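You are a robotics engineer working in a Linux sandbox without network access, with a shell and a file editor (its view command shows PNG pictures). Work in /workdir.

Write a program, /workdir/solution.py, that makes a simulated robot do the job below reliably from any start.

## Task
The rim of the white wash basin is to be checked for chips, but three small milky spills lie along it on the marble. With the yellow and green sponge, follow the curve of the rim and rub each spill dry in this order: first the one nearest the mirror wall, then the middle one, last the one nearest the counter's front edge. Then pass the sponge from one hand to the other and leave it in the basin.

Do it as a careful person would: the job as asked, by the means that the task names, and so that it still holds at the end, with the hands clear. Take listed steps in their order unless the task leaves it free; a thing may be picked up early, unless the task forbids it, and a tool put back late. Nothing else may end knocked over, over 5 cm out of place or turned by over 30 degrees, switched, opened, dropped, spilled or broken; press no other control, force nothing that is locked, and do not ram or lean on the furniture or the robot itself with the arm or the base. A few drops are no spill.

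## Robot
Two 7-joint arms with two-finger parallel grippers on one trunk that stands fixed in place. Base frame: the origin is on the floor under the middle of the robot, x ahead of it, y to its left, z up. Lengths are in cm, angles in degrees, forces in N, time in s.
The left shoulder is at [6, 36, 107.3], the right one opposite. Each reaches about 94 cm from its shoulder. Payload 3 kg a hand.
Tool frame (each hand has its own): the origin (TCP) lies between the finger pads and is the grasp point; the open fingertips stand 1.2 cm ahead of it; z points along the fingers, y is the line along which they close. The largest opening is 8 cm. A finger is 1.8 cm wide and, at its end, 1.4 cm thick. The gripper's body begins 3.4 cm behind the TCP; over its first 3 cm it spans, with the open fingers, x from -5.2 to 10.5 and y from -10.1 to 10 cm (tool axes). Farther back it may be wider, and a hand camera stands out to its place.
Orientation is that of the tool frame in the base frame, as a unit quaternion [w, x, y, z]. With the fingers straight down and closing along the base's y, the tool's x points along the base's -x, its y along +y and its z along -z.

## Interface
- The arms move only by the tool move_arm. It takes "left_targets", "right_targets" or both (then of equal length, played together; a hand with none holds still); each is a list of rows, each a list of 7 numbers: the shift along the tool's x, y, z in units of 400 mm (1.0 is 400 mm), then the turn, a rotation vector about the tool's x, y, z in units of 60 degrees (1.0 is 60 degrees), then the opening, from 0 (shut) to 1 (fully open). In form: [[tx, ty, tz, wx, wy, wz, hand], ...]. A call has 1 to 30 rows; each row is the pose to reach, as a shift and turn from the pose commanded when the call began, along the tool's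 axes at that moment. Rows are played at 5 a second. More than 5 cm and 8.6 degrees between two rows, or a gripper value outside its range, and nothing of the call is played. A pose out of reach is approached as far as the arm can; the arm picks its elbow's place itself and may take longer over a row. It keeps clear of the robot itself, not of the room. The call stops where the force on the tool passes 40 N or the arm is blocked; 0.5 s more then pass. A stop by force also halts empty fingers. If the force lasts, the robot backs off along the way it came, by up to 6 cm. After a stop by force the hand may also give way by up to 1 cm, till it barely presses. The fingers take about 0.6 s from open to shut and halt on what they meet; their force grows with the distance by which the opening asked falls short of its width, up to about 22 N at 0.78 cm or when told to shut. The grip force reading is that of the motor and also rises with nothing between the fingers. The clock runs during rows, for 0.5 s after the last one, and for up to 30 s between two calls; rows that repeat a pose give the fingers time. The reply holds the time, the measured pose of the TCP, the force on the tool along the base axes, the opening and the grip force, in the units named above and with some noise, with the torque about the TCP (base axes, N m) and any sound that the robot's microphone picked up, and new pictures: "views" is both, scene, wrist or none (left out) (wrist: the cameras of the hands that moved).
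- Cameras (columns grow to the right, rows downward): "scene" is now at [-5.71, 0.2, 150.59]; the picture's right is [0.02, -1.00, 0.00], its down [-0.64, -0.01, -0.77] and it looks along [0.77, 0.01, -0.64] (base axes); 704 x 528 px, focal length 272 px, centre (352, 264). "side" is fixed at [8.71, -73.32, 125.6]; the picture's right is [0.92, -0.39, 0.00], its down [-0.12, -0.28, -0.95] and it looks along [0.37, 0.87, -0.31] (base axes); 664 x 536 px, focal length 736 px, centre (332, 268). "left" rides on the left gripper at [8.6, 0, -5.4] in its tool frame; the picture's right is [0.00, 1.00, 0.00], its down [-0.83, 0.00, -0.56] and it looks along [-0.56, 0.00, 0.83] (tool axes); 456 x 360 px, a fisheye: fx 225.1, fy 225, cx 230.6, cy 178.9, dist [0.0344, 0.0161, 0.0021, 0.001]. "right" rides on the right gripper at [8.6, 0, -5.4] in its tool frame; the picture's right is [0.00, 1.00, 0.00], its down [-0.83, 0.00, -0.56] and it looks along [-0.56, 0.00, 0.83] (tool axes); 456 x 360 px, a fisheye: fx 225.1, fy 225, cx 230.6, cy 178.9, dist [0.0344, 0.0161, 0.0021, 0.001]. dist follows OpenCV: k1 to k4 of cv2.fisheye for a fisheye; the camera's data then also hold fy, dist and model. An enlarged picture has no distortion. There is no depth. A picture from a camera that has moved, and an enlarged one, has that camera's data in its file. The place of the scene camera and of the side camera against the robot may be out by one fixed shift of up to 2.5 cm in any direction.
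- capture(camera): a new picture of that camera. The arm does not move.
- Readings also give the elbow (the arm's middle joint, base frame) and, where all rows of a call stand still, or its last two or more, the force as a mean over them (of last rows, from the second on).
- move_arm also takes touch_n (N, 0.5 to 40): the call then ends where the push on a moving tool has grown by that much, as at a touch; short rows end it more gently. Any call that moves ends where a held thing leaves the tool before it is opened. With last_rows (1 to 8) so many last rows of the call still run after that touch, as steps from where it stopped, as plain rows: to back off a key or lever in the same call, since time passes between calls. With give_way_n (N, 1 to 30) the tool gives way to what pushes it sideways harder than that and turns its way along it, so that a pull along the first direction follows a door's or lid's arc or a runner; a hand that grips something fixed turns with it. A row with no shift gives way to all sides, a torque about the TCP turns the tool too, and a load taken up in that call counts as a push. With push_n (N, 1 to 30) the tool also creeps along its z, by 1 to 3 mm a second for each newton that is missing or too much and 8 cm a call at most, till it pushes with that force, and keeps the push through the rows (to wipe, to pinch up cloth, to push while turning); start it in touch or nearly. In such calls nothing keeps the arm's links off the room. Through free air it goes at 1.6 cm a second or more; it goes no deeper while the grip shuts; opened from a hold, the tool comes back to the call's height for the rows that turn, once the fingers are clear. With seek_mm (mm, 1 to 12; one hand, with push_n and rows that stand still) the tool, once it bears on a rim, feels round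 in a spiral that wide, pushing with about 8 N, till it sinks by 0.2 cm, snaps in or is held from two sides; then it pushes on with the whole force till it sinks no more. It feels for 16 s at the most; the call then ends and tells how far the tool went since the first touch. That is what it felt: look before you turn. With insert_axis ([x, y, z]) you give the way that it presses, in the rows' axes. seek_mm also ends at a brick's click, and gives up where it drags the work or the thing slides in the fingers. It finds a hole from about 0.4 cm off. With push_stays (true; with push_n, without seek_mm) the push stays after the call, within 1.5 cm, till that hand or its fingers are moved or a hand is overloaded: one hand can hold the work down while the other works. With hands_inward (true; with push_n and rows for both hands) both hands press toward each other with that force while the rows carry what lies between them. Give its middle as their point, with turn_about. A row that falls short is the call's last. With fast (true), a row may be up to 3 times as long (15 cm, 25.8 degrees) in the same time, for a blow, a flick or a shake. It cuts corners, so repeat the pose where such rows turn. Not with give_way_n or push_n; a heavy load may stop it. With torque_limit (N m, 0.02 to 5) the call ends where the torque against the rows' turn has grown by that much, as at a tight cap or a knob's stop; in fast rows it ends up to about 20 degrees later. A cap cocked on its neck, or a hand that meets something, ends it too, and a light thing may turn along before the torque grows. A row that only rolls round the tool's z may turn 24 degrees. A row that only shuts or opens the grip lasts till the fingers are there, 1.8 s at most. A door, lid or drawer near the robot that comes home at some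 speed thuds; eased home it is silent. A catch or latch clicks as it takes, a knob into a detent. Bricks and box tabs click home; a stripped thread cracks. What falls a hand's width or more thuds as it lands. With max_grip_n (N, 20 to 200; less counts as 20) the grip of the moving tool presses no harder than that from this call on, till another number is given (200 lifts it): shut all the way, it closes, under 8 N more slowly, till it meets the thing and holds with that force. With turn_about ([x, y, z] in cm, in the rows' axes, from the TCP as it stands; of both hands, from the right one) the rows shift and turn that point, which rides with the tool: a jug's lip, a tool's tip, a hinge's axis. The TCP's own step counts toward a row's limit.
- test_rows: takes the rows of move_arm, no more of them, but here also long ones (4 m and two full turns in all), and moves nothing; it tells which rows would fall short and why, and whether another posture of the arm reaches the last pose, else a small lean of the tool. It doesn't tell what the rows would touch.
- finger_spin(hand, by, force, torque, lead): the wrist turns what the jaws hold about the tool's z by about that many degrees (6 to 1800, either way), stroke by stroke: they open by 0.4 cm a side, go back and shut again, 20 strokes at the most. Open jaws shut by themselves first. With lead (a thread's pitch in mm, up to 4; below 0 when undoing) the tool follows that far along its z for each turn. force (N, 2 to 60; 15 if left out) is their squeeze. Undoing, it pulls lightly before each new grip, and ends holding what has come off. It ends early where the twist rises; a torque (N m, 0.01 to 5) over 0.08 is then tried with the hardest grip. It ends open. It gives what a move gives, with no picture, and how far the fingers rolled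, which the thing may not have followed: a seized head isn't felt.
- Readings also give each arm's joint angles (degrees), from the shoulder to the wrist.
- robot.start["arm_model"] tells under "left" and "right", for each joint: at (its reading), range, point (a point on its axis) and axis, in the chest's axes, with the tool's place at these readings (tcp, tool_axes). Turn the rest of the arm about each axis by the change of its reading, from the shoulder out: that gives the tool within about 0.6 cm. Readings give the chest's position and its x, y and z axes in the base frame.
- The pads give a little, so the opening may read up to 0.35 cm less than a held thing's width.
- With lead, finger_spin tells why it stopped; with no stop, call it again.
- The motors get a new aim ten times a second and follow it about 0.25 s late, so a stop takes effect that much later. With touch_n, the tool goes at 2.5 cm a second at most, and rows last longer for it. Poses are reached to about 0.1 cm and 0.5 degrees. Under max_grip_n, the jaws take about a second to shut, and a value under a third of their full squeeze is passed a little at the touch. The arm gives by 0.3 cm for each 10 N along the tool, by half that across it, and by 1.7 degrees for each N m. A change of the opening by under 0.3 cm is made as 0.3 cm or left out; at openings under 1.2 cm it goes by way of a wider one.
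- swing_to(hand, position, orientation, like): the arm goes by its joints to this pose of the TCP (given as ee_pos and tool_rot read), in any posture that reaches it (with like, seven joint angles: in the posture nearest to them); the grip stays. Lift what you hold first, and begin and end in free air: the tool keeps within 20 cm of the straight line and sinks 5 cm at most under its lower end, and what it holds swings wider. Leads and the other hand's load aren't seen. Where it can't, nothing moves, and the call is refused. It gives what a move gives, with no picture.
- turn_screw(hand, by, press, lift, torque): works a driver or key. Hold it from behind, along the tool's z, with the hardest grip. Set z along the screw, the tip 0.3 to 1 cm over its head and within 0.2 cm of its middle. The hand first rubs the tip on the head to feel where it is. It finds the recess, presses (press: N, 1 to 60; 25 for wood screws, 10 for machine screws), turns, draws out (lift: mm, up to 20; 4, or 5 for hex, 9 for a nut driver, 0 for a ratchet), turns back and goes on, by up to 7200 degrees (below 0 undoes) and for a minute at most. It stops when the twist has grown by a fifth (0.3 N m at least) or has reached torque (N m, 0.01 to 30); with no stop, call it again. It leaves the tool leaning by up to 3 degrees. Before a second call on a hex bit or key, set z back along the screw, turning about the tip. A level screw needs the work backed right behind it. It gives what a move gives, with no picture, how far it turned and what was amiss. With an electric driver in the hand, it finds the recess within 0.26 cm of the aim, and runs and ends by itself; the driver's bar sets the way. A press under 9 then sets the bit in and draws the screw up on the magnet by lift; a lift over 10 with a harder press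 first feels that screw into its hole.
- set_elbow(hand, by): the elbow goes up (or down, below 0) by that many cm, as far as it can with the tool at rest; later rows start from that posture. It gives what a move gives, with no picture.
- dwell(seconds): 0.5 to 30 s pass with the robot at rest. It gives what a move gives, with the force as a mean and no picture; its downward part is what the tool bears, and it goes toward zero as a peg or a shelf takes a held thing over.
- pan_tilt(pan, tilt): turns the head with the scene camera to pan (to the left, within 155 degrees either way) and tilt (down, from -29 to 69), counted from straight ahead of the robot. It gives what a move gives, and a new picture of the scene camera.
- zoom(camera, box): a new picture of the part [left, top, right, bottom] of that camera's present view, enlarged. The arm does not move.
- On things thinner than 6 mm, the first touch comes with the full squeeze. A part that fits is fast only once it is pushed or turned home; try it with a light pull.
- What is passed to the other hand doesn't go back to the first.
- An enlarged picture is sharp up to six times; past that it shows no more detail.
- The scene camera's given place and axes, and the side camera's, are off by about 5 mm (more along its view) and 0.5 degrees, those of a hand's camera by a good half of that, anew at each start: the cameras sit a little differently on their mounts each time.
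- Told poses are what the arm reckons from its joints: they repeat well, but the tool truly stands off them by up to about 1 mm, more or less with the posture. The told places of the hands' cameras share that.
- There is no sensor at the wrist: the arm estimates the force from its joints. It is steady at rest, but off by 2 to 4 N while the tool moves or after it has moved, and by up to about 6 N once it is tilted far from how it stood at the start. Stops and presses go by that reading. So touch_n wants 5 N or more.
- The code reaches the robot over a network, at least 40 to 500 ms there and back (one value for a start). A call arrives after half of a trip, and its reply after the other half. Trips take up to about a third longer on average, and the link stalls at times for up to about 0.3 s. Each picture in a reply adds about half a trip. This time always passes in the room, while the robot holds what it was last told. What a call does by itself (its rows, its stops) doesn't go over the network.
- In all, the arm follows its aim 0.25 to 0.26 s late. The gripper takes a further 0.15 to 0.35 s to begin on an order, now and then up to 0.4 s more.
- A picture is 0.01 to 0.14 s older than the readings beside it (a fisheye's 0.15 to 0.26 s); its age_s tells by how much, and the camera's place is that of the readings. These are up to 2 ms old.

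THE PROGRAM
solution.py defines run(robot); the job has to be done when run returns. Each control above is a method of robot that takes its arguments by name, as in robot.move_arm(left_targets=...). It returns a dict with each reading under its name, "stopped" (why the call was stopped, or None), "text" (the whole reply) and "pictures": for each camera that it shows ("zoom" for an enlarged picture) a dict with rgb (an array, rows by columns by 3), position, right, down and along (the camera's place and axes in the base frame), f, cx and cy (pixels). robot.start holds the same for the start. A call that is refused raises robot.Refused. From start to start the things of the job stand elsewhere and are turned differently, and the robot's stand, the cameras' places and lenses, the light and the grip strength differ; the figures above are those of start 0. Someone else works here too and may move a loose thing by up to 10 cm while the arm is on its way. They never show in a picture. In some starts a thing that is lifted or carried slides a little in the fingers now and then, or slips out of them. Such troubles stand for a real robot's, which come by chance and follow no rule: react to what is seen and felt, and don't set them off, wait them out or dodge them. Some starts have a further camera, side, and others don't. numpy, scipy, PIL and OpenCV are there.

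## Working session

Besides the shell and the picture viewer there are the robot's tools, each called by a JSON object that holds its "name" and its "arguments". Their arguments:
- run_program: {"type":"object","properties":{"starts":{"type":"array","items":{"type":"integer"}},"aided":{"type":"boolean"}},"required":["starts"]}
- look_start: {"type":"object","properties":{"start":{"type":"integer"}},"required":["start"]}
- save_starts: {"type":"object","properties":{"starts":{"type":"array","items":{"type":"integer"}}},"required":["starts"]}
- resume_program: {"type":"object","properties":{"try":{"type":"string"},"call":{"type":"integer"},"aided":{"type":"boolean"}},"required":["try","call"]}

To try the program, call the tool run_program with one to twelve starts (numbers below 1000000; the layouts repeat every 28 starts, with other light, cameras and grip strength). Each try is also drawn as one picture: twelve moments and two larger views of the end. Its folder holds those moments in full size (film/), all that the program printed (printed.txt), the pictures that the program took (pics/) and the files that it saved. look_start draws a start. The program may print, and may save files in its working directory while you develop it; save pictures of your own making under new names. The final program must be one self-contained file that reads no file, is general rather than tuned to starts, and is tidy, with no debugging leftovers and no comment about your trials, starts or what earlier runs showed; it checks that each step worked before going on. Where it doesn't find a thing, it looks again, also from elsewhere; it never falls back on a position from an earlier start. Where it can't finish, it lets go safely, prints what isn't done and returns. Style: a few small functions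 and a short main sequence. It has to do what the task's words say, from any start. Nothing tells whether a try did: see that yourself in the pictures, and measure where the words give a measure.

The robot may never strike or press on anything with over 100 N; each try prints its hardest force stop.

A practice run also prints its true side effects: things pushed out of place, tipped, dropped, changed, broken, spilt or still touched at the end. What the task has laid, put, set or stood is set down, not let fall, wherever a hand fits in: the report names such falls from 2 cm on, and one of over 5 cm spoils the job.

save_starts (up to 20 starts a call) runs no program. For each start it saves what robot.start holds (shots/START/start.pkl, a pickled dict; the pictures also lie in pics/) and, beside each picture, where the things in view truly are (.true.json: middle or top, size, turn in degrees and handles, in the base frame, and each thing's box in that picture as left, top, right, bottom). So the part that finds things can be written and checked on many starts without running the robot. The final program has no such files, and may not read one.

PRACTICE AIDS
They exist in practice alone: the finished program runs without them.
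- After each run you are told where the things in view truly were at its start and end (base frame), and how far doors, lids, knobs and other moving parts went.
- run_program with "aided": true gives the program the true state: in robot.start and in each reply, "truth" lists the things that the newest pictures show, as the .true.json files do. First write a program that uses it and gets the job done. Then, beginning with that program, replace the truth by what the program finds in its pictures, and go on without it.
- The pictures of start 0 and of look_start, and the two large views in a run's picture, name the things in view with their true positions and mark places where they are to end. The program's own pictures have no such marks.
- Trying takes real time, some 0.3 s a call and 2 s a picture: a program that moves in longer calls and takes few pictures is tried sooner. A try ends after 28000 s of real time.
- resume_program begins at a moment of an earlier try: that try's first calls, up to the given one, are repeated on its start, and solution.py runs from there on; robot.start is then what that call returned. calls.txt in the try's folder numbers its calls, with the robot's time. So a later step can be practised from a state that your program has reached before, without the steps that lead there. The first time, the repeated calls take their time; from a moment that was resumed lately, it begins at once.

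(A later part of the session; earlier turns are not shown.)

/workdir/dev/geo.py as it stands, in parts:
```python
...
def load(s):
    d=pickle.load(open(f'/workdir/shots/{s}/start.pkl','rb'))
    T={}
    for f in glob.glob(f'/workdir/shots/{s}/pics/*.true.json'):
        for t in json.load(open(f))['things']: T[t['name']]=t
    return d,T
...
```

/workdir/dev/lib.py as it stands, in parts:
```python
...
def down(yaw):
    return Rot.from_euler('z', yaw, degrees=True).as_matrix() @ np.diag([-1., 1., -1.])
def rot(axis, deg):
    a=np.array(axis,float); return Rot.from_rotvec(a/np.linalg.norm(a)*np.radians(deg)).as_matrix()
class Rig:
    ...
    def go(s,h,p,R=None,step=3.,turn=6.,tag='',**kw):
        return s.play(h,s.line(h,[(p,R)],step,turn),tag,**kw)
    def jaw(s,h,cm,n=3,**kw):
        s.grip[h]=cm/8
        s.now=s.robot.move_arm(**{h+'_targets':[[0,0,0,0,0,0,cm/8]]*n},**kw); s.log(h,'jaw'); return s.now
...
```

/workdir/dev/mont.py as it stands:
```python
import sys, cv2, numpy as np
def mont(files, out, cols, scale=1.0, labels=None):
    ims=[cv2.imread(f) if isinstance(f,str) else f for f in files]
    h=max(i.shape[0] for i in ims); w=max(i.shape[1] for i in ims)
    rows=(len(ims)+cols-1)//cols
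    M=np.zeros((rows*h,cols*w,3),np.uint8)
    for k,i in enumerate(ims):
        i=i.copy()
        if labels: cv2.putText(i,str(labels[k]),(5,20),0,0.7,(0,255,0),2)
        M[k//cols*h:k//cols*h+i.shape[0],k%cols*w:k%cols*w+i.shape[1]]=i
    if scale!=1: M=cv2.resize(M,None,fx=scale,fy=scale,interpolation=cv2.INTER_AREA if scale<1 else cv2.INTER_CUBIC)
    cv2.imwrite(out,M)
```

{"name": "run_program", "arguments": {"starts": [0], "aided": true}}

```text
start 0: the program ran to its end; ended at 47 s after 39 calls; force stops 0; side effects: sponge is still touched; picture: runs/004_start0/film.png
truly, at the start (base frame, cm): sponge middle [45.7, 25.6, 91.1]; wash basin top [51.5, -21.5, 73.8], turned -180.0 degrees; hair gel tube middle [71.2, 31.4, 101.5], turned -135.0 degrees; basin hot tap middle [75.5, -13.8, 95.9], turned to 0.0 degrees (shut 0.0, open 180.0); herb tonic bottle middle [75.7, 28.5, 97.9], turned -110.0 degrees; deodorant stick middle [71.4, 39.3, 98.5], turned -110.0 degrees; body foam can middle [76.3, 35.0, 100.3], turned -110.0 degrees; basin plug rod middle [75.4, -24.3, 95.8], slid to -0.0 (shut 0.0, open 2.0); mouthwash bottle middle [76.6, 42.5, 100.1], turned -100.0 degrees; lamp lead middle [79.2, 40.0, 138.1]; lace pattern basket middle [75.0, 39.2, 95.9], turned 173.0 degrees; basin cold tap middle [74.7, -34.2, 95.9], turned to 0.0 degrees (shut 0.0, open 180.0); dental floss card middle [71.9, 45.8, 96.8], turned -95.0 degrees; green basin cloth middle [80.8, -21.7, 90.5], its own corners [[81.1, -14.8, 89.6], [80.9, -28.1, 89.6], [78.0, -28.9, 91.2], [77.4, -15.5, 91.0]], 34% lying open; hair wax tin middle [80.4, 14.5, 92.3], turned -120.0 degrees; ribbed rinse cup middle [79.4, 6.2, 95.8], turned -180.0 degrees
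truly, at the end (base frame, cm): sponge middle [60.6, 5.4, 95.8]; wash basin top [51.5, -21.5, 73.8], turned -180.0 degrees; ribbed rinse cup middle [79.4, 6.2, 95.8], turned -180.0 degrees; hair wax tin middle [80.4, 14.5, 92.3], turned -120.0 degrees; basin hot tap middle [75.5, -13.8, 95.9], turned to 0.0 degrees (shut 0.0, open 180.0); herb tonic bottle middle [75.7, 28.5, 97.9], turned -110.0 degrees; hair gel tube middle [71.2, 31.4, 101.5], turned -135.0 degrees; basin plug rod middle [75.4, -24.3, 95.8], slid to -0.0 (shut 0.0, open 2.0); body foam can middle [76.3, 35.0, 100.3], turned -110.0 degrees; basin cold tap middle [74.7, -34.2, 95.9], turned to 0.0 degrees (shut 0.0, open 180.0); green basin cloth middle [80.8, -21.7, 90.5], its own corners [[81.1, -14.8, 89.6], [80.9, -28.1, 89.6], [78.0, -28.9, 91.2], [77.4, -15.5, 91.0]], 34% lying open; deodorant stick middle [71.4, 39.3, 98.5], turned -110.0 degrees; basin plug middle [51.5, -21.5, 74.8], slid to 0.8 (shut 0.0, open 0.8); lace pattern basket middle [75.0, 39.2, 95.9], turned 173.0 degrees; soap pump middle [77.5, -45.2, 110.3], slid to -0.0 (shut 0.0, open 1.3); mouthwash bottle middle [76.6, 42.5, 100.1], turned -100.0 degrees
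truly, parts that move: basin hot tap turns from 0 (shut) to 180 (open) degrees: 0 at the start, 0 to 0 on the way, 0 at the end; basin plug rod slides from 0 (shut) to 20 (open) mm: -0 at the start, -0 to -0 on the way, -0 at the end; basin cold tap turns from 0 (shut) to 180 (open) degrees: 0 at the start, 0 to 0 on the way, 0 at the end; soap pump slides from 0 (shut) to 13 (open) mm: -0 at the start, -0 to -0 on the way, -0 at the end; basin plug slides from 0 (shut) to 8 (open) mm: 8 at the start, 8 to 8 on the way, 8 at the end
.9 left p [60.55, 5.24, 91.3] q [0.003, 0.709, 0.705, 0.002] F [-3.0, 2.2, 15.4] o 2.3 g 21.4 J [19.8, 24.4, 10.2, 110.0, -6.0, 45.6, -57.1]   left joints allow a turn about the tool's z of: [180.0, -210.0]
dwell t 27.9 left p [60.56, 5.24, 91.29] q [0.003, 0.709, 0.705, 0.002] F [-3.1, 2.2, 15.8] o 2.3 g 22.5 J [19.9, 24.5, 10.2, 110.0, -6.0, 45.7, -57.1]   
 t 29.6 left p [60.45, 5.36, 95.25] q [0.001, 0.71, 0.705, 0.0] F [-1.2, -0.1, -0.1] o 2.2 g 20.9 J [19.3, 20.8, 10.9, 109.0, -5.0, 50.5, -57.8]   left joints allow a turn about the tool's z of: [180.0, -190.0]
 t 31.1 left p [60.52, 5.21, 91.6] q [0.002, 0.71, 0.705, 0.001] F [-2.0, -0.7, 4.7] o 2.22 g 21.1 J [19.6, 24.2, 10.6, 109.9, -6.0, 46.2, -57.1]   left joints allow a turn about the tool's z of: [180.0, -210.0]
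rub t 33.4 left p [60.39, 5.29, 91.37] q [0.002, 0.71, 0.705, -0.002] F [-6.6, 0.8, 8.4] o 2.24 g 21.0 J [19.2, 24.3, 10.9, 110.2, -5.8, 46.0, -57.3]   left joints allow a turn about the tool's z of: [180.0, -210.0]
 t 35.2 left p [60.57, 5.37, 96.62] q [0.002, 0.71, 0.705, -0.002] F [-2.3, -0.5, -1.2] o 2.2 g 20.2 J [18.5, 19.9, 11.6, 108.3, -4.7, 52.2, -58.0]   left joints allow a turn about the tool's z of: [180.0, -190.0]
 t 37.0 left p [60.56, 5.24, 91.59] q [0.003, 0.709, 0.705, -0.001] F [-1.2, 0.3, 4.3] o 2.22 g 21.2 J [18.9, 24.3, 11.2, 109.9, -6.1, 46.1, -57.0]   left joints allow a turn about the tool's z of: [180.0, -210.0]
rub t 39.2 left p [60.34, 5.25, 91.39] q [0.002, 0.71, 0.705, -0.002] F [-5.9, 0.0, 7.1] o 2.24 g 21.2 J [18.7, 24.2, 11.5, 110.3, -6.1, 45.9, -57.0]   left joints allow a turn about the tool's z of: [180.0, -210.0]
 t 41.0 left p [60.59, 5.4, 96.63] q [0.002, 0.71, 0.705, -0.002] F [-2.3, -0.2, -0.7] o 2.2 g 20.5 J [18.0, 19.9, 12.2, 108.3, -5.0, 52.2, -57.9]   left joints allow a turn about the tool's z of: [180.0, -190.0]
 t 42.8 left p [60.52, 5.3, 91.56] q [0.003, 0.71, 0.705, -0.001] F [-2.3, 0.9, 4.7] o 2.22 g 21.0 J [18.4, 24.3, 11.7, 110.0, -6.4, 46.0, -56.9]   left joints allow a turn about the tool's z of: [180.0, -210.0]
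rub t 45.0 left p [60.43, 5.22, 91.41] q [0.002, 0.71, 0.704, -0.002] F [-6.4, -1.5, 5.9] o 2.22 g 21.1 J [20.1, 24.3, 9.9, 110.0, -5.3, 46.0, -57.6]   left joints allow a turn about the tool's z of: [180.0, -210.0]
 t 46.7 left p [60.54, 5.38, 96.6] q [0.002, 0.709, 0.705, -0.002] F [-2.3, -1.6, -0.7] o 2.2 g 20.4 J [19.4, 19.8, 10.6, 108.4, -4.3, 52.1, -58.3]   left joints allow a turn about the tool's z of: [180.0, -190.0]
```

```bash
cd /workdir; cut -c1-330 runs/004_start0/printed.txt; ls runs/004_start0 runs/004_start0/*/; cat runs/004_start0/calls.txt | head -20
```

```text
-41.36704926051178
 t 2.1 left p [45.76, 25.57, 104.05] q [0.0, 0.352, 0.936, 0.001] F [-1.2, 0.4, -1.1] o 8.0 g 0.0 J [12.1, -21.8, 2.5, 146.3, 1.0, 55.4, -27.3]   left joints allow a turn about the tool's z of: [230.0, -190.0]
 t 3.3 left p [45.66, 25.57, 95.91] q [0.0, 0.352, 0.936, 0.001] F [-2.8, -0.8, -0.6] o 8.0 g 0.0 J [12.0, -13.6, 2.8, 152.1, 0.9, 41.4, -27.0]   left joints allow a turn about the tool's z of: [190.0, -150.0]
 t 4.5 left p [45.7, 25.56, 91.75] q [0.0, 0.352, 0.936, 0.001] F [-2.0, -0.4, -0.2] o 8.0 g 0.0 J [11.9, -7.6, 2.9, 153.7, 0.6, 33.9, -26.8]   left joints allow a turn about the tool's z of: [180.0, -150.0]
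time_s: 4.5
left_ee_pos: [45.7, 25.56, 91.75]
left_tool_rot: [0.0, 0.352, 0.936, 0.001]
left_contact_force: [-2.0, -0.4, -0.2]
left_ft_torque: [-0.1, -0.12, 0.02]
left_opening: 8.0
left_finger_force: 0.0
left_joint angles: [11.9, -7.6, 2.9, 153.7, 0.6, 33.9, -26.8]
left_elbow: [9.8, 34.82, 139.7]
right_ee_pos: [53.23, -15.14, 113.98]
right_tool_rot: [0.0, 0.0, 1.0, 0.0]
right_contact_force: [-0.8, 1.1, 0.8]
right_ft_torque: [-0.14, -0.01, -0.06]
right_opening: 8.0
right_finger_force: 0.1
right_joint angles: [17.8, -7.8, 5.8, 117.3, 0.8, 70.5, 23.2]
right_elbow: [9.4, -34.0, 139.68]
left joints allow a turn about the tool's z of: [180.0, -150.0]
chest position: [-0.01, 0.01, 107.31]
chest axes: [[1.0, -0.0001, 0.0001], [0.0001, 1.0, 0.0], [-0.0001, 0.0, 1.0]]
head pan, tilt: [1.1, 40.0]
jaw t 6.1 left p [45.73, 25.56, 91.7] q [-0.001, 0.352, 0.936, 0.001] F [-2.8, 0.3, 0.3] o 6.08 g 2.2 J [11.9, -7.5, 2.9, 153.7, 0.5, 33.9, -26.8]   left joints allow a turn about the tool's z of: [180.0, -150.0]
jaw t 7.7 left p [45.73, 25.57, 91.72] q [0.0, 0.352, 0.936, 0.001] F [-2.8, 0.3, 0.6] o 5.15 g 4.4 J [11.9, -7.6, 2.9, 153.7, 0.5, 33.9, -26.8]   left joints allow a turn about the tool's z of: [180.0, -150.0]
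jaw t 9.3 left p [45.73, 25.57, 91.74] q [0.0, 0.352, 0.936, 0.001] F [-2.8, 0.3, 0.7] o 4.2 g 6.8 J [11.9, -7.6, 2.9, 153.7, 0.5, 33.9, -26.8]   left joints allow a turn about the tool's z of: [180.0, -150.0]
jaw t 11.0 left p [45.75, 25.57, 91.8] q [0.0, 0.352, 0.936, 0.001] F [-1.6, 1.8, 1.0] o 2.22 g 20.7 J [11.9, -7.7, 2.9, 153.7, 0.5, 33.9, -26.8]   left joints allow a turn about the tool's z of: [180.0, -150.0]
 t 12.3 left p [45.62, 25.69, 95.93] q [0.0, 0.351, 0.936, 0.001] F [-0.7, 0.1, -1.4] o 2.2 g 21.0 J [11.9, -13.7, 2.8, 152.3, 0.9, 41.4, -27.2]   left joints allow a turn about the tool's z of: [190.0, -150.0]
{'name': 'sponge', 'centre': [45.6, 25.7, 95.2], 'corners': [[46.4, 20.8, 94.0], [50.7, 24.9, 94.5], [44.8, 30.6, 93.9], [40.6, 26.0, 93.9]], 'top_z': 96.9}
 t 14.8 left p [60.46, 5.19, 95.09] q [-0.001, 0.71, 0.705, -0.001] F [-1.6, -0.6, -0.7] o 2.24 g 19.8 J [19.7, 21.1, 10.6, 108.7, -4.9, 50.6, -57.8]   left joints allow a turn about the tool's z of: [180.0, -190.0]
 t 16.1 left p [60.49, 5.28, 92.96] q [0.001, 0.71, 0.705, 0.001] F [-1.8, -0.5, 0.6] o 2.2 g 20.0 J [19.8, 22.9, 10.4, 109.6, -5.4, 47.9, -57.5]   left joints allow a turn about the tool's z of: [180.0, -200.0]
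 t 17.3 left p [60.49, 5.26, 92.2] q [0.001, 0.71, 0.705, 0.001] F [-1.9, 0.3, 0.7] o 2.2 g 20.5 J [19.8, 23.6, 10.3, 109.8, -5.6, 47.0, -57.3]   left joints allow a turn about the tool's z of: [180.0, -200.0]
dwell t 18.3 left p [60.49, 5.26, 92.22] q [0.001, 0.71, 0.705, 0.001] F [-1.8, 0.3, 0.6] o 2.2 g 20.4 J [19.8, 23.6, 10.3, 109.8, -5.6, 47.1, -57.4]   
 t 19.3 left p [60.52, 5.33, 91.87] q [0.001, 0.71, 0.705, 0.001] F [-2.8, -0.3, 2.0] o 2.22 g 21.0 J [19.8, 23.9, 10.3, 109.9, -5.7, 46.6, -57.4]   left joints allow a turn about the tool's z of: [180.0, -200.0]
dwell t 20.3 left p [60.51, 5.33, 91.84] q [0.001, 0.71, 0.705, 0.001] F [-2.7, -0.3, 1.9] o 2.22 g 21.1 J [19.8, 23.9, 10.3, 109.9, -5.7, 46.6, -57.4]   
 t 21.1 left p [60.53, 5.33, 91.7] q [0.001, 0.71, 0.705, 0.001] F [-2.4, -0.2, 2.9] o 2.22 g 20.8 J [19.8, 24.1, 10.2, 109.9, -5.7, 46.4, -57.3]   left joints allow a turn about the tool's z of: [180.0, -210.0]
dwell t 22.1 left p [60.52, 5.33, 91.67] q [0.001, 0.71, 0.705, 0.001] F [-2.3, -0.3, 2.8] o 2.22 g 20.9 J [19.8, 24.1, 10.2, 109.9, -5.8, 46.4, -57.3]   
 t 22.9 left p [60.52, 5.32, 91.56] q [0.001, 0.71, 0.705, 0.0] F [-3.3, -0.2, 6.2] o 2.22 g 21.3 J [19.8, 24.2, 10.2, 109.9, -5.8, 46.2, -57.3]   left joints allow a turn about the tool's z of: [180.0, -210.0]
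dwell t 23.9 left p [60.52, 5.32, 91.55] q [0.001, 0.71, 0.705, 0.0] F [-3.3, -0.2, 6.3] o 2.24 g 20.9 J [19.8, 24.2, 10.2, 109.9, -5.8, 46.2, -57.3]   
 t 24.9 left p [60.51, 5.3, 91.44] q [0.003, 0.71, 0.705, 0.001] F [-2.3, 1.1, 10.8] o 2.26 g 22.0 J [19.8, 24.2, 10.2, 110.1, -5.9, 45.9, -57.2]   left joints allow a turn about the tool's z of: [180.0, -210.0]
dwell t 25.9 left p [60.51, 5.29, 91.44] q [0.003, 0.71, 0.705, 0.001] F [-2.2, 1.1, 10.6] o 2.26 g 21.3 J [19.8, 24.2, 10.2, 110.1, -5.9, 45.8, -57.2]   
 t 26.9 left p [60.55, 5.24, 91.3] q [0.003, 0.709, 0.705, 0.002] F [-3.0, 2.2, 15.4] o 2.3 g 21.4 J [19.8, 24.4, 10.2, 110.0, -6.0, 45.6, -57.1]   left joints allow a turn about the tool's z of: [180.0, -210.0]
dwell t 27.9 left p [60.56, 5.24, 91.29] q [0.003, 0.709, 0.705, 0.002] F [-3.1, 2.2, 15.8] o 2.3 g 22.5 J [19.9, 24.5, 10.2, 110.0, -6.0, 45.7, -57.1]   
 t 29.6 left p [60.45, 5.36, 95.25] q [0.001, 0.71, 0.705, 0.0] F [-1.2, -0.1, -0.1] o 2.2 g 20.9 J [19.3, 20.8, 10.9, 109.0, -5.0, 50.5, -57.8]   left joints allow a turn about the tool's z of: [180.0, -190.0]
 t 31.1 left p [60.52, 5.21, 91.6] q [0.002, 0.71, 0.705, 0.001] F [-2.0, -0.7, 4.7] o 2.22 g 21.1 J [19.6, 24.2, 10.6, 109.9, -6.0, 46.2, -57.1]   left joints allow a turn about the tool's z of: [180.0, -210.0]
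rub t 33.4 left p [60.39, 5.29, 91.37] q [0.002, 0.71, 0.705, -0.002] F [-6.6, 0.8, 8.4] o 2.24 g 21.0 J [19.2, 24.3, 10.9, 110.2, -5.8, 46.0, -57.3]   left joints allow a turn about the tool's z of: [180.0, -210.0]
 t 35.2 left p [60.57, 5.37, 96.62] q [0.002, 0.71, 0.705, -0.002] F [-2.3, -0.5, -1.2] o 2.2 g 20.2 J [18.5, 19.9, 11.6, 108.3, -4.7, 52.2, -58.0]   left joints allow a turn about the tool's z of: [180.0, -190.0]
 t 37.0 left p [60.56, 5.24, 91.59] q [0.003, 0.709, 0.705, -0.001] F [-1.2, 0.3, 4.3] o 2.22 g 21.2 J [18.9, 24.3, 11.2, 109.9, -6.1, 46.1, -57.0]   left joints allow a turn about the tool's z of: [180.0, -210.0]
rub t 39.2 left p [60.34, 5.25, 91.39] q [0.002, 0.71, 0.705, -0.002] F [-5.9, 0.0, 7.1] o 2.24 g 21.2 J [18.7, 24.2, 11.5, 110.3, -6.1, 45.9, -57.0]   left joints allow a turn about the tool's z of: [180.0, -210.0]
 t 41.0 left p [60.59, 5.4, 96.63] q [0.002, 0.71, 0.705, -0.002] F [-2.3, -0.2, -0.7] o 2.2 g 20.5 J [18.0, 19.9, 12.2, 108.3, -5.0, 52.2, -57.9]   left joints allow a turn about the tool's z of: [180.0, -190.0]
 t 42.8 left p [60.52, 5.3, 91.56] q [0.003, 0.71, 0.705, -0.001] F [-2.3, 0.9, 4.7] o 2.22 g 21.0 J [18.4, 24.3, 11.7, 110.0, -6.4, 46.0, -56.9]   left joints allow a turn about the tool's z of: [180.0, -210.0]
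rub t 45.0 left p [60.43, 5.22, 91.41] q [0.002, 0.71, 0.704, -0.002] F [-6.4, -1.5, 5.9] o 2.22 g 21.1 J [20.1, 24.3, 9.9, 110.0, -5.3, 46.0, -57.6]   left joints allow a turn about the tool's z of: [180.0, -210.0]
 t 46.7 left p [60.54, 5.38, 96.6] q [0.002, 0.709, 0.705, -0.002] F [-2.3, -1.6, -0.7] o 2.2 g 20.4 J [19.4, 19.8, 10.6, 108.4, -4.3, 52.1, -58.3]   left joints allow a turn about the tool's z of: [180.0, -190.0]
runs/004_start0:
calls.txt
film
film.png
pics
printed.txt
solution.py

runs/004_start0/film/:
00_0s.png
01_6s.png
02_11s.png
03_11s.png
04_17s.png
05_23s.png
06_28s.png
07_33s.png
08_39s.png
09_39s.png
10_45s.png
11_47s.png

runs/004_start0/pics/:
000_left.json
000_left.png
000_right.json
000_right.png
000_scene.json
000_scene.png
000_side.json
000_side.png
001_left.json
001_left.png
002_left.json
002_left.png
003_left.json
003_left.png
004_left.json
004_left.png
006_left.json
006_left.png
007_left.json
007_left.png
008_left.json
008_left.png
009_zoom.json
009_zoom.png
011_left.json
011_left.png
012_left.json
012_left.png
013_zoom.json
013_zoom.png
030_zoom.json
030_zoom.png
032_zoom.json
032_zoom.png
036_left.json
036_left.png
037_zoom.json
037_zoom.png
041_left.json
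041_left.png
042_zoom.json
042_zoom.png
046_left.json
046_left.png
047_zoom.json
047_zoom.png
1 2.1 s move_arm
2 3.3 s move_arm
3 4.5 s move_arm
4 6.1 s move_arm
5 7.7 s move_arm
6 9.3 s move_arm
7 11.0 s move_arm
8 11.1 s zoom
9 12.3 s move_arm
10 14.8 s move_arm
11 14.9 s zoom
12 16.1 s move_arm
13 17.3 s move_arm
14 18.3 s dwell
15 19.3 s move_arm
16 20.3 s dwell
17 21.1 s move_arm
18 22.1 s dwell
19 22.9 s move_arm
20 23.9 s dwell
```

View /workdir/runs/004_start0/film.png

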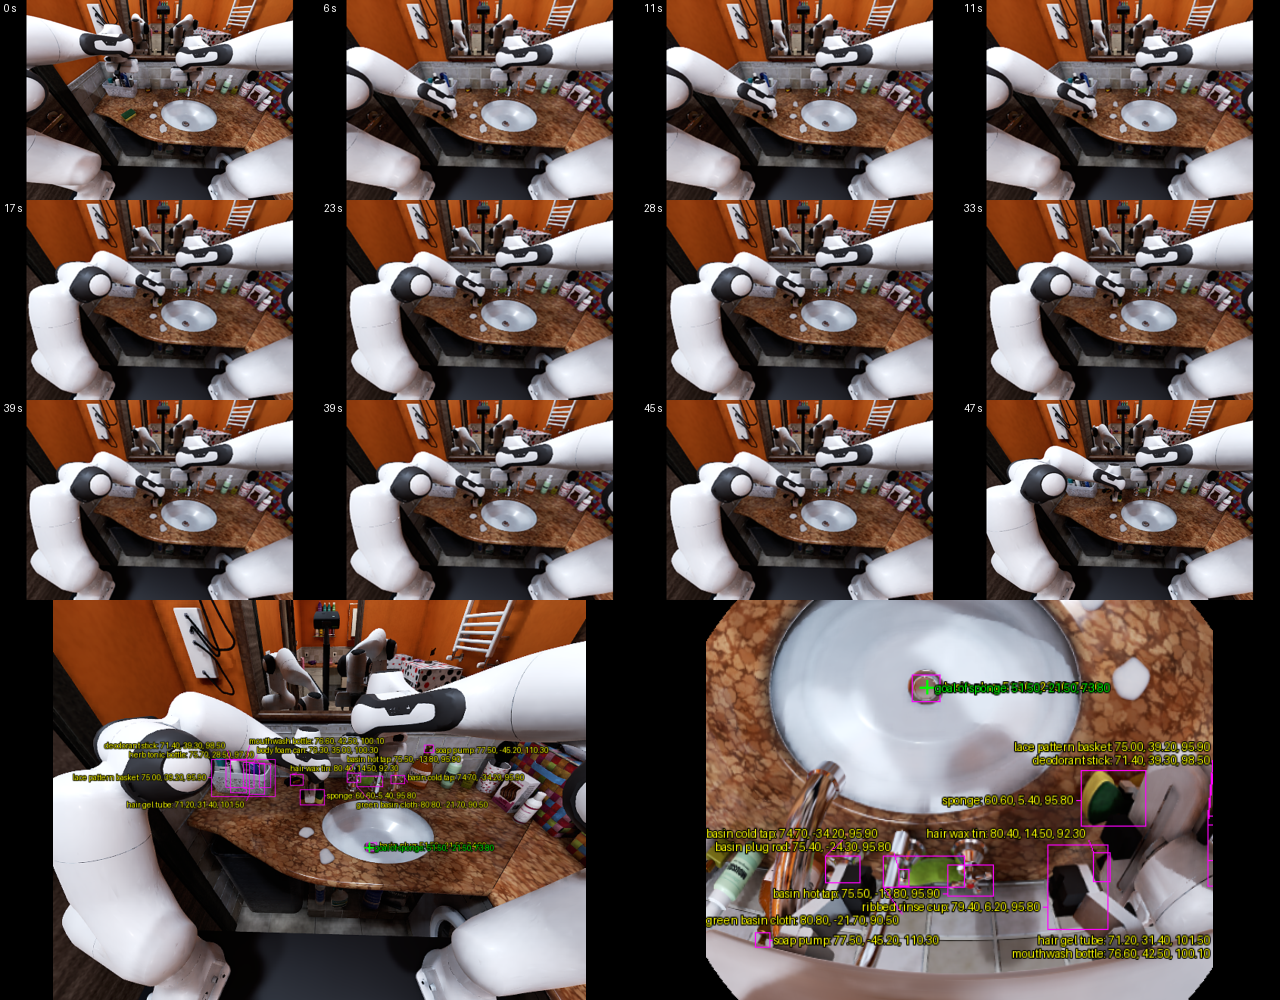

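```bash
cd /workdir; python3 -c "
import sys,glob; sys.path.insert(0,'dev')
from mont import *
f=sorted(glob.glob('runs/004_start0/pics/*_zoom.png')); mont(f,'dev/m1.png',3,0.8,[x[-12:] for x in f]); print(cv2.imread(f[0]).shape)
f=sorted(glob.glob('runs/004_start0/pics/*_left.png')); mont(f,'dev/m2.png',4,1,[x[-12:] for x in f])
"; cat runs/004_start0/pics/009_zoom.json
```

```text
(536, 664, 3)
{"position": [8.71, -73.32, 125.6], "right": [0.9193, -0.3937, 0.0], "down": [-0.1212, -0.2829, -0.9515], "along": [0.3745, 0.8746, -0.3078], "f": 2716.2, "cx": 413.2, "cy": 260.6, "age_s": 0.096}
```

View /workdir/dev/m1.png

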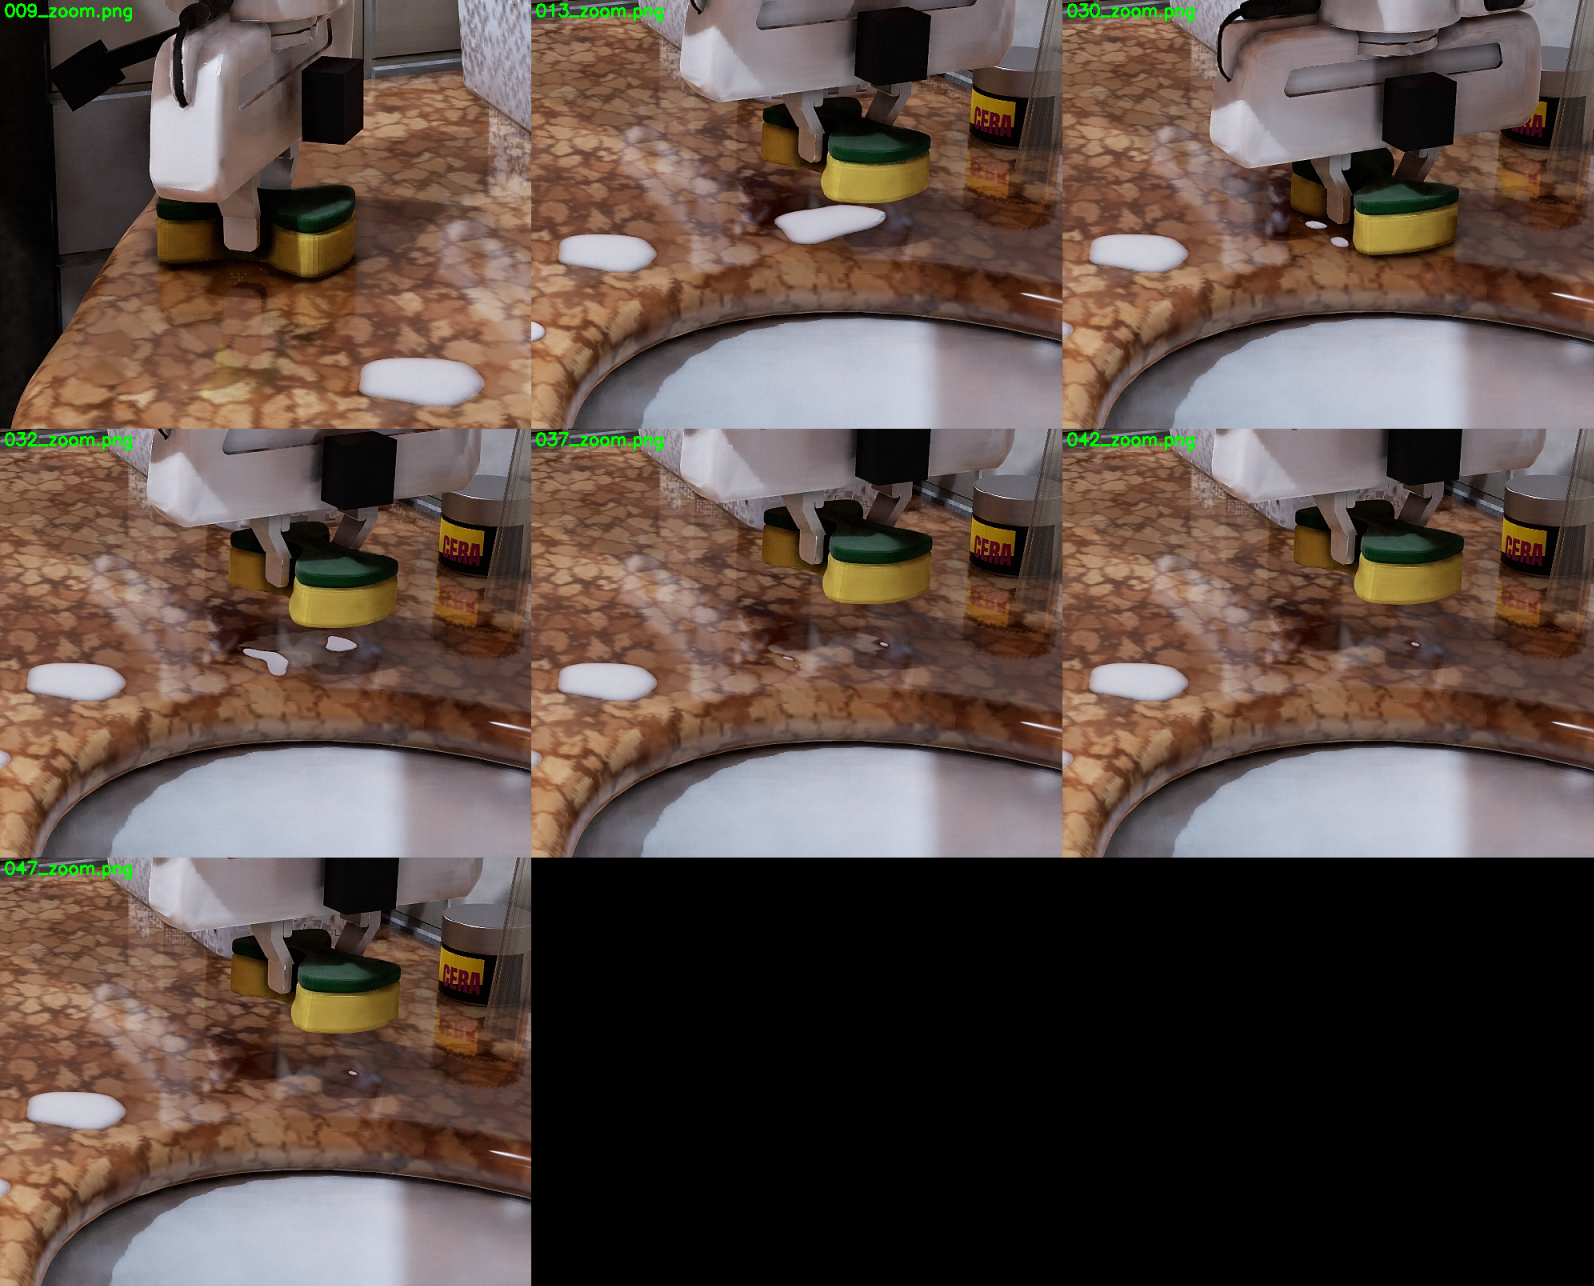

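View /workdir/dev/m2.png

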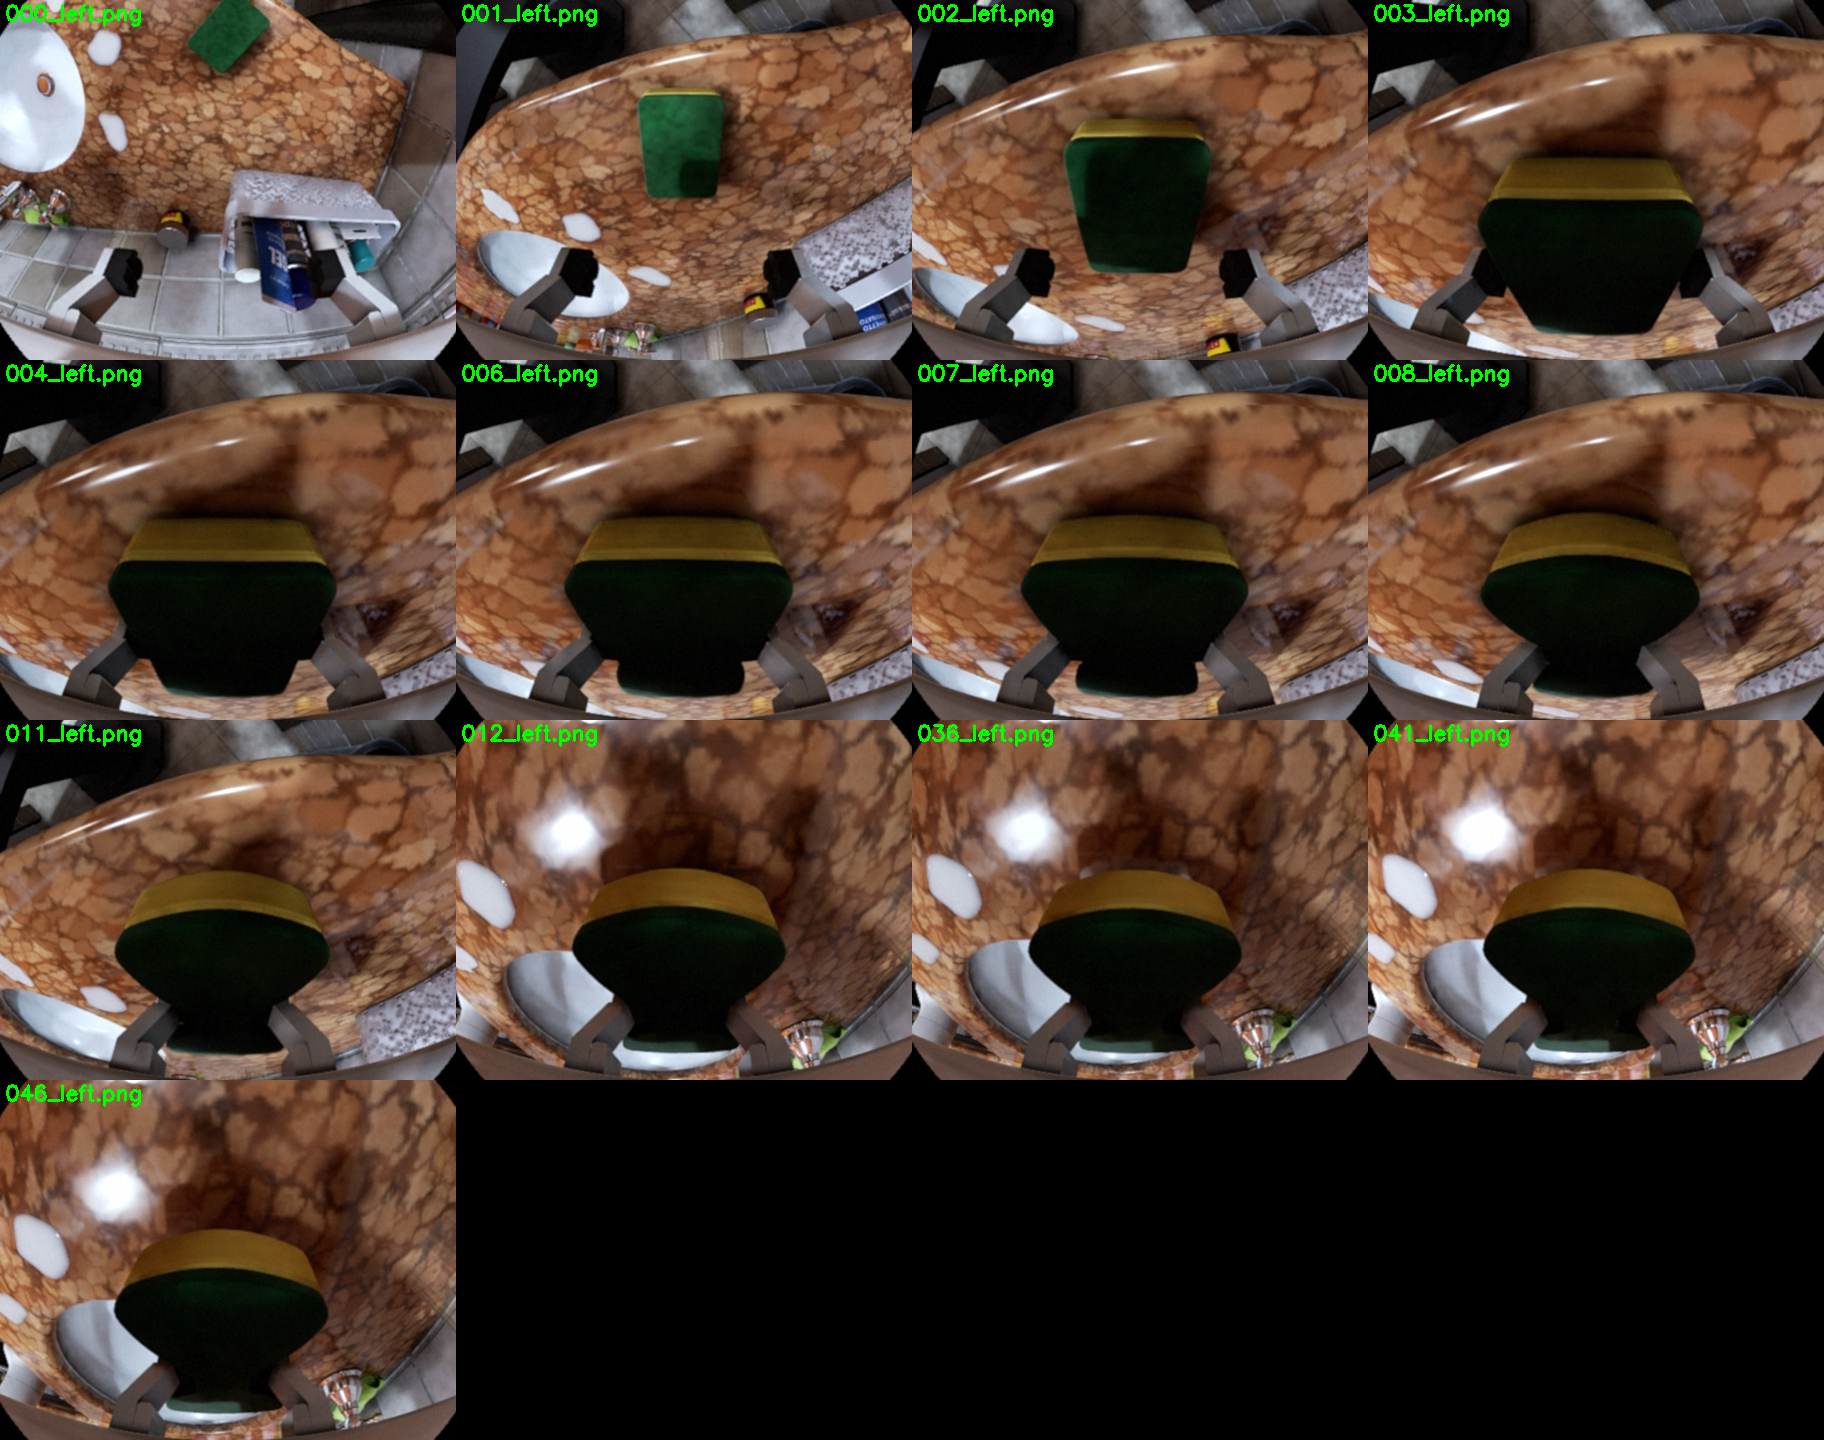

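```bash
cd /workdir; cat > dev/room.py <<'E'
import sys; sys.path.insert(0,'/workdir/dev')
from geo import *
np.set_printoptions(precision=1,suppress=True)
def room(T):
    b=T['wash basin']; a=np.radians(b['yaw']+180); R=np.array([[np.cos(a),-np.sin(a)],[np.sin(a),np.cos(a)]])
    return np.array(b['top'][:2]),R,a
if __name__=='__main__':
  for s in range(28):
    d,T=load(s); o,R,a=room(T)
    c=np.array(T['sponge']['corners'])[:,:2]; e=max([c[1]-c[0],c[2]-c[1]],key=np.linalg.norm)@R
    yaw=(np.degrees(np.arctan2(e[1],e[0]))+90)%180-90
    f=lambda n:(np.array(T[n]['centre'][:2])-o)@R if n in T else None
    print(s,'robot',(-o)@R,'sponge',f('sponge'),round(yaw),'basket',f('lace pattern basket'),T['lace pattern basket']['yaw'],'cup',f('ribbed rinse cup'),'tin',f('hair wax tin'))
E
python3 dev/room.py
cat > dev/e2.py <<'E'
def run(robot):
    g=Rig(robot)
    g.go('right',[40,-40,118])
    g.go('left',[60,12,118],down(-90)@rot([0,1,0],-40),views='wrist')
    robot.zoom(camera='left',box=[100,20,360,230])
    g.go('left',[50,25,118],down(0))
    robot.pan_tilt(pan=-15,tilt=40)
    robot.zoom(camera='scene',box=[260,160,460,330])
    g.go('right',[42,-20,112])
    g.jaw('right',0)
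    g.go('right',[43,-20,92])
    for x,y in [(43,-20),(41,-21.5),(43,-17),(43,-25),(44.5,-16)]:
        g.go('right',[x,y,86])
        g.go('right',[x,y,74],step=1,touch_n=6,tag='PROBE',views='both')
        g.go('right',[x,y,86])
    g.go('right',[43,-20,112])
E
cat dev/lib.py dev/e2.py > solution.py
```

```text
0 robot [-51.5  21.5] sponge [-5.8 47.1] -41 basket [23.5 60.7] 173.0 cup [27.9 27.7] tin [28.9 36. ]
1 robot [-56.5  21.5] sponge [-8.1 46.1] -53 basket [23.5 60.7] 173.0 cup [27.9 27.7] tin [28.9 36. ]
2 robot [-61.5  21.5] sponge [-11.4  39.6] 1 basket [23.5 60.7] 173.0 cup None tin None
3 robot [-56.5  21.5] sponge [-3.7 45.9] -77 basket [23.5 60.7] 173.0 cup None tin None
4 robot [-56.5  26.5] sponge [ 8.  43.2] -82 basket [23.5 60.7] 173.0 cup [27.9 27.7] tin [28.9 36. ]Traceback (most recent call last):
  File "/workdir/dev/room.py", line 13, in <module>
    print(s,'robot',(-o)@R,'sponge',f('sponge'),round(yaw),'basket',f('lace pattern basket'),T['lace pattern basket']['yaw'],'cup',f('ribbed rinse cup'),'tin',f('hair wax tin'))
                                                                                             ~^^^^^^^^^^^^^^^^^^^^^^^
KeyError: 'lace pattern basket'
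```

{"name": "run_program", "arguments": {"starts": [0]}}

```text
start 0: the program ran to its end; ended at 37 s after 25 calls; force stops 0; side effects: none; picture: runs/005_start0/film.png
truly, at the start (base frame, cm): sponge middle [45.7, 25.6, 91.1]; wash basin top [51.5, -21.5, 73.8], turned -180.0 degrees; hair gel tube middle [71.2, 31.4, 101.5], turned -135.0 degrees; basin hot tap middle [75.5, -13.8, 95.9], turned to 0.0 degrees (shut 0.0, open 180.0); herb tonic bottle middle [75.7, 28.5, 97.9], turned -110.0 degrees; deodorant stick middle [71.4, 39.3, 98.5], turned -110.0 degrees; body foam can middle [76.3, 35.0, 100.3], turned -110.0 degrees; basin plug rod middle [75.4, -24.3, 95.8], slid to -0.0 (shut 0.0, open 2.0); mouthwash bottle middle [76.6, 42.5, 100.1], turned -100.0 degrees; lamp lead middle [79.2, 40.0, 138.1]; lace pattern basket middle [75.0, 39.2, 95.9], turned 173.0 degrees; basin cold tap middle [74.7, -34.2, 95.9], turned to 0.0 degrees (shut 0.0, open 180.0); dental floss card middle [71.9, 45.8, 96.8], turned -95.0 degrees; green basin cloth middle [80.8, -21.7, 90.5], its own corners [[81.1, -14.8, 89.6], [80.9, -28.1, 89.6], [78.0, -28.9, 91.2], [77.4, -15.5, 91.0]], 34% lying open; hair wax tin middle [80.4, 14.5, 92.3], turned -120.0 degrees; ribbed rinse cup middle [79.4, 6.2, 95.8], turned -180.0 degrees
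truly, at the end (base frame, cm): sponge middle [45.7, 25.6, 91.1]; wash basin top [51.5, -21.5, 73.8], turned -180.0 degrees; hair gel tube middle [71.2, 31.4, 101.5], turned -135.0 degrees; deodorant stick middle [71.4, 39.3, 98.5], turned -110.0 degrees; herb tonic bottle middle [75.7, 28.5, 97.9], turned -110.0 degrees; body foam can middle [76.3, 35.0, 100.3], turned -110.0 degrees; basin plug rod middle [75.4, -24.3, 95.8], slid to -0.0 (shut 0.0, open 2.0); basin hot tap middle [75.5, -13.8, 95.9], turned to 0.0 degrees (shut 0.0, open 180.0); lace pattern basket middle [75.0, 39.2, 95.9], turned 173.0 degrees; mouthwash bottle middle [76.6, 42.5, 100.1], turned -100.0 degrees; basin plug middle [51.5, -21.5, 74.8], slid to 0.8 (shut 0.0, open 0.8); dental floss card middle [71.9, 45.8, 96.8], turned -95.0 degrees; basin cold tap middle [74.7, -34.2, 95.9], turned to 0.0 degrees (shut 0.0, open 180.0); lamp lead middle [79.2, 40.0, 138.1]; hair wax tin middle [80.4, 14.5, 92.3], turned -120.0 degrees; ribbed rinse cup middle [79.4, 6.2, 95.8], turned -180.0 degrees
truly, parts that move: basin hot tap turns from 0 (shut) to 180 (open) degrees: 0 at the start, 0 to 0 on the way, 0 at the end; basin plug rod slides from 0 (shut) to 20 (open) mm: -0 at the start, -0 to -0 on the way, -0 at the end; basin cold tap turns from 0 (shut) to 180 (open) degrees: 0 at the start, 0 to 0 on the way, 0 at the end; soap pump slides from 0 (shut) to 13 (open) mm: -0 at the start, -0 to -0 on the way, -0 at the end; basin plug slides from 0 (shut) to 8 (open) mm: 8 at the start, 8 to 8 on the way, 8 at the end
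0] | stopped in row 3 (right hand): the force on the tool changed by as much as was asked; the commanded pose now lies on the row's line, as far along as the tool got
 t 27.6 right p [42.99, -17.03, 85.97] q [0.0, 0.0, 1.0, 0.0] F [0.3, 0.6, -1.0] o 0.0 g 17.9 J [14.9, 2.7, 12.0, 153.5, -1.5, 23.8, 28.3]   right joints allow a turn about the tool's z of: [90.0, -240.0]
 t 28.7 right p [42.93, -25.01, 86.04] q [0.0, 0.0, 1.0, 0.001] F [-1.1, 0.7, -1.4] o 0.0 g 17.6 J [9.5, -1.4, 7.1, 159.0, 0.7, 22.3, 16.0]   right joints allow a turn about the tool's z of: [100.0, -220.0]
PROBE t 30.2 right p [42.99, -24.99, 84.57] q [-0.002, 0.001, 1.0, 0.0] F [0.2, 0.1, 0.5] o 0.0 g 18.1 J [9.4, 1.6, 7.1, 158.6, -0.4, 20.0, 16.9] STOP stopped in row 3 (right hand): the force on the tool changed by as much as was asked; the commanded pose now lies on the row's line, as far along as the tool got right joints allow a turn about the tool's z of: [100.0, -220.0] | stopped in row 3 (right hand): the force on the tool changed by as much as was asked; the commanded pose now lies on the row's line, as far along as the tool got
 t 31.1 right p [42.94, -25.02, 85.99] q [0.0, 0.001, 1.0, 0.0] F [-0.6, 1.2, 0.1] o 0.0 g 16.7 J [9.5, -1.3, 7.2, 159.0, 0.4, 22.4, 16.4]   right joints allow a turn about the tool's z of: [100.0, -220.0]
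 t 32.5 right p [44.58, -16.0, 86.0] q [-0.001, 0.001, 1.0, -0.002] F [0.8, -0.3, -1.2] o 0.0 g 16.6 J [15.1, 5.2, 12.0, 149.9, -2.8, 25.2, 29.6]   right joints allow a turn about the tool's z of: [90.0, -240.0]
PROBE t 34.1 right p [44.54, -16.0, 84.34] q [-0.001, 0.001, 1.0, 0.0] F [0.3, -0.5, 0.6] o 0.0 g 17.0 J [15.2, 8.1, 11.5, 149.8, -4.1, 22.4, 30.5] STOP stopped in row 3 (right hand): the force on the tool changed by as much as was asked; the commanded pose now lies on the row's line, as far along as the tool got right joints allow a turn about the tool's z of: [90.0, -280.0] | stopped in row 3 (right hand): the force on the tool changed by as much as was asked; the commanded pose now lies on the row's line, as far along as the tool got
 t 35.0 right p [44.48, -15.95, 85.98] q [0.0, 0.001, 1.0, 0.0] F [0.4, 0.0, -0.5] o 0.0 g 17.5 J [15.0, 5.1, 12.1, 150.2, -2.6, 24.9, 29.5]   right joints allow a turn about the tool's z of: [90.0, -240.0]
 t 37.4 right p [42.98, -20.09, 112.08] q [0.001, 0.001, 1.0, 0.0] F [0.5, 2.5, -0.1] o 0.0 g 17.3 J [13.9, -27.9, 8.2, 139.0, 4.1, 68.6, 19.8]   right joints allow a turn about the tool's z of: [150.0, -290.0]
```

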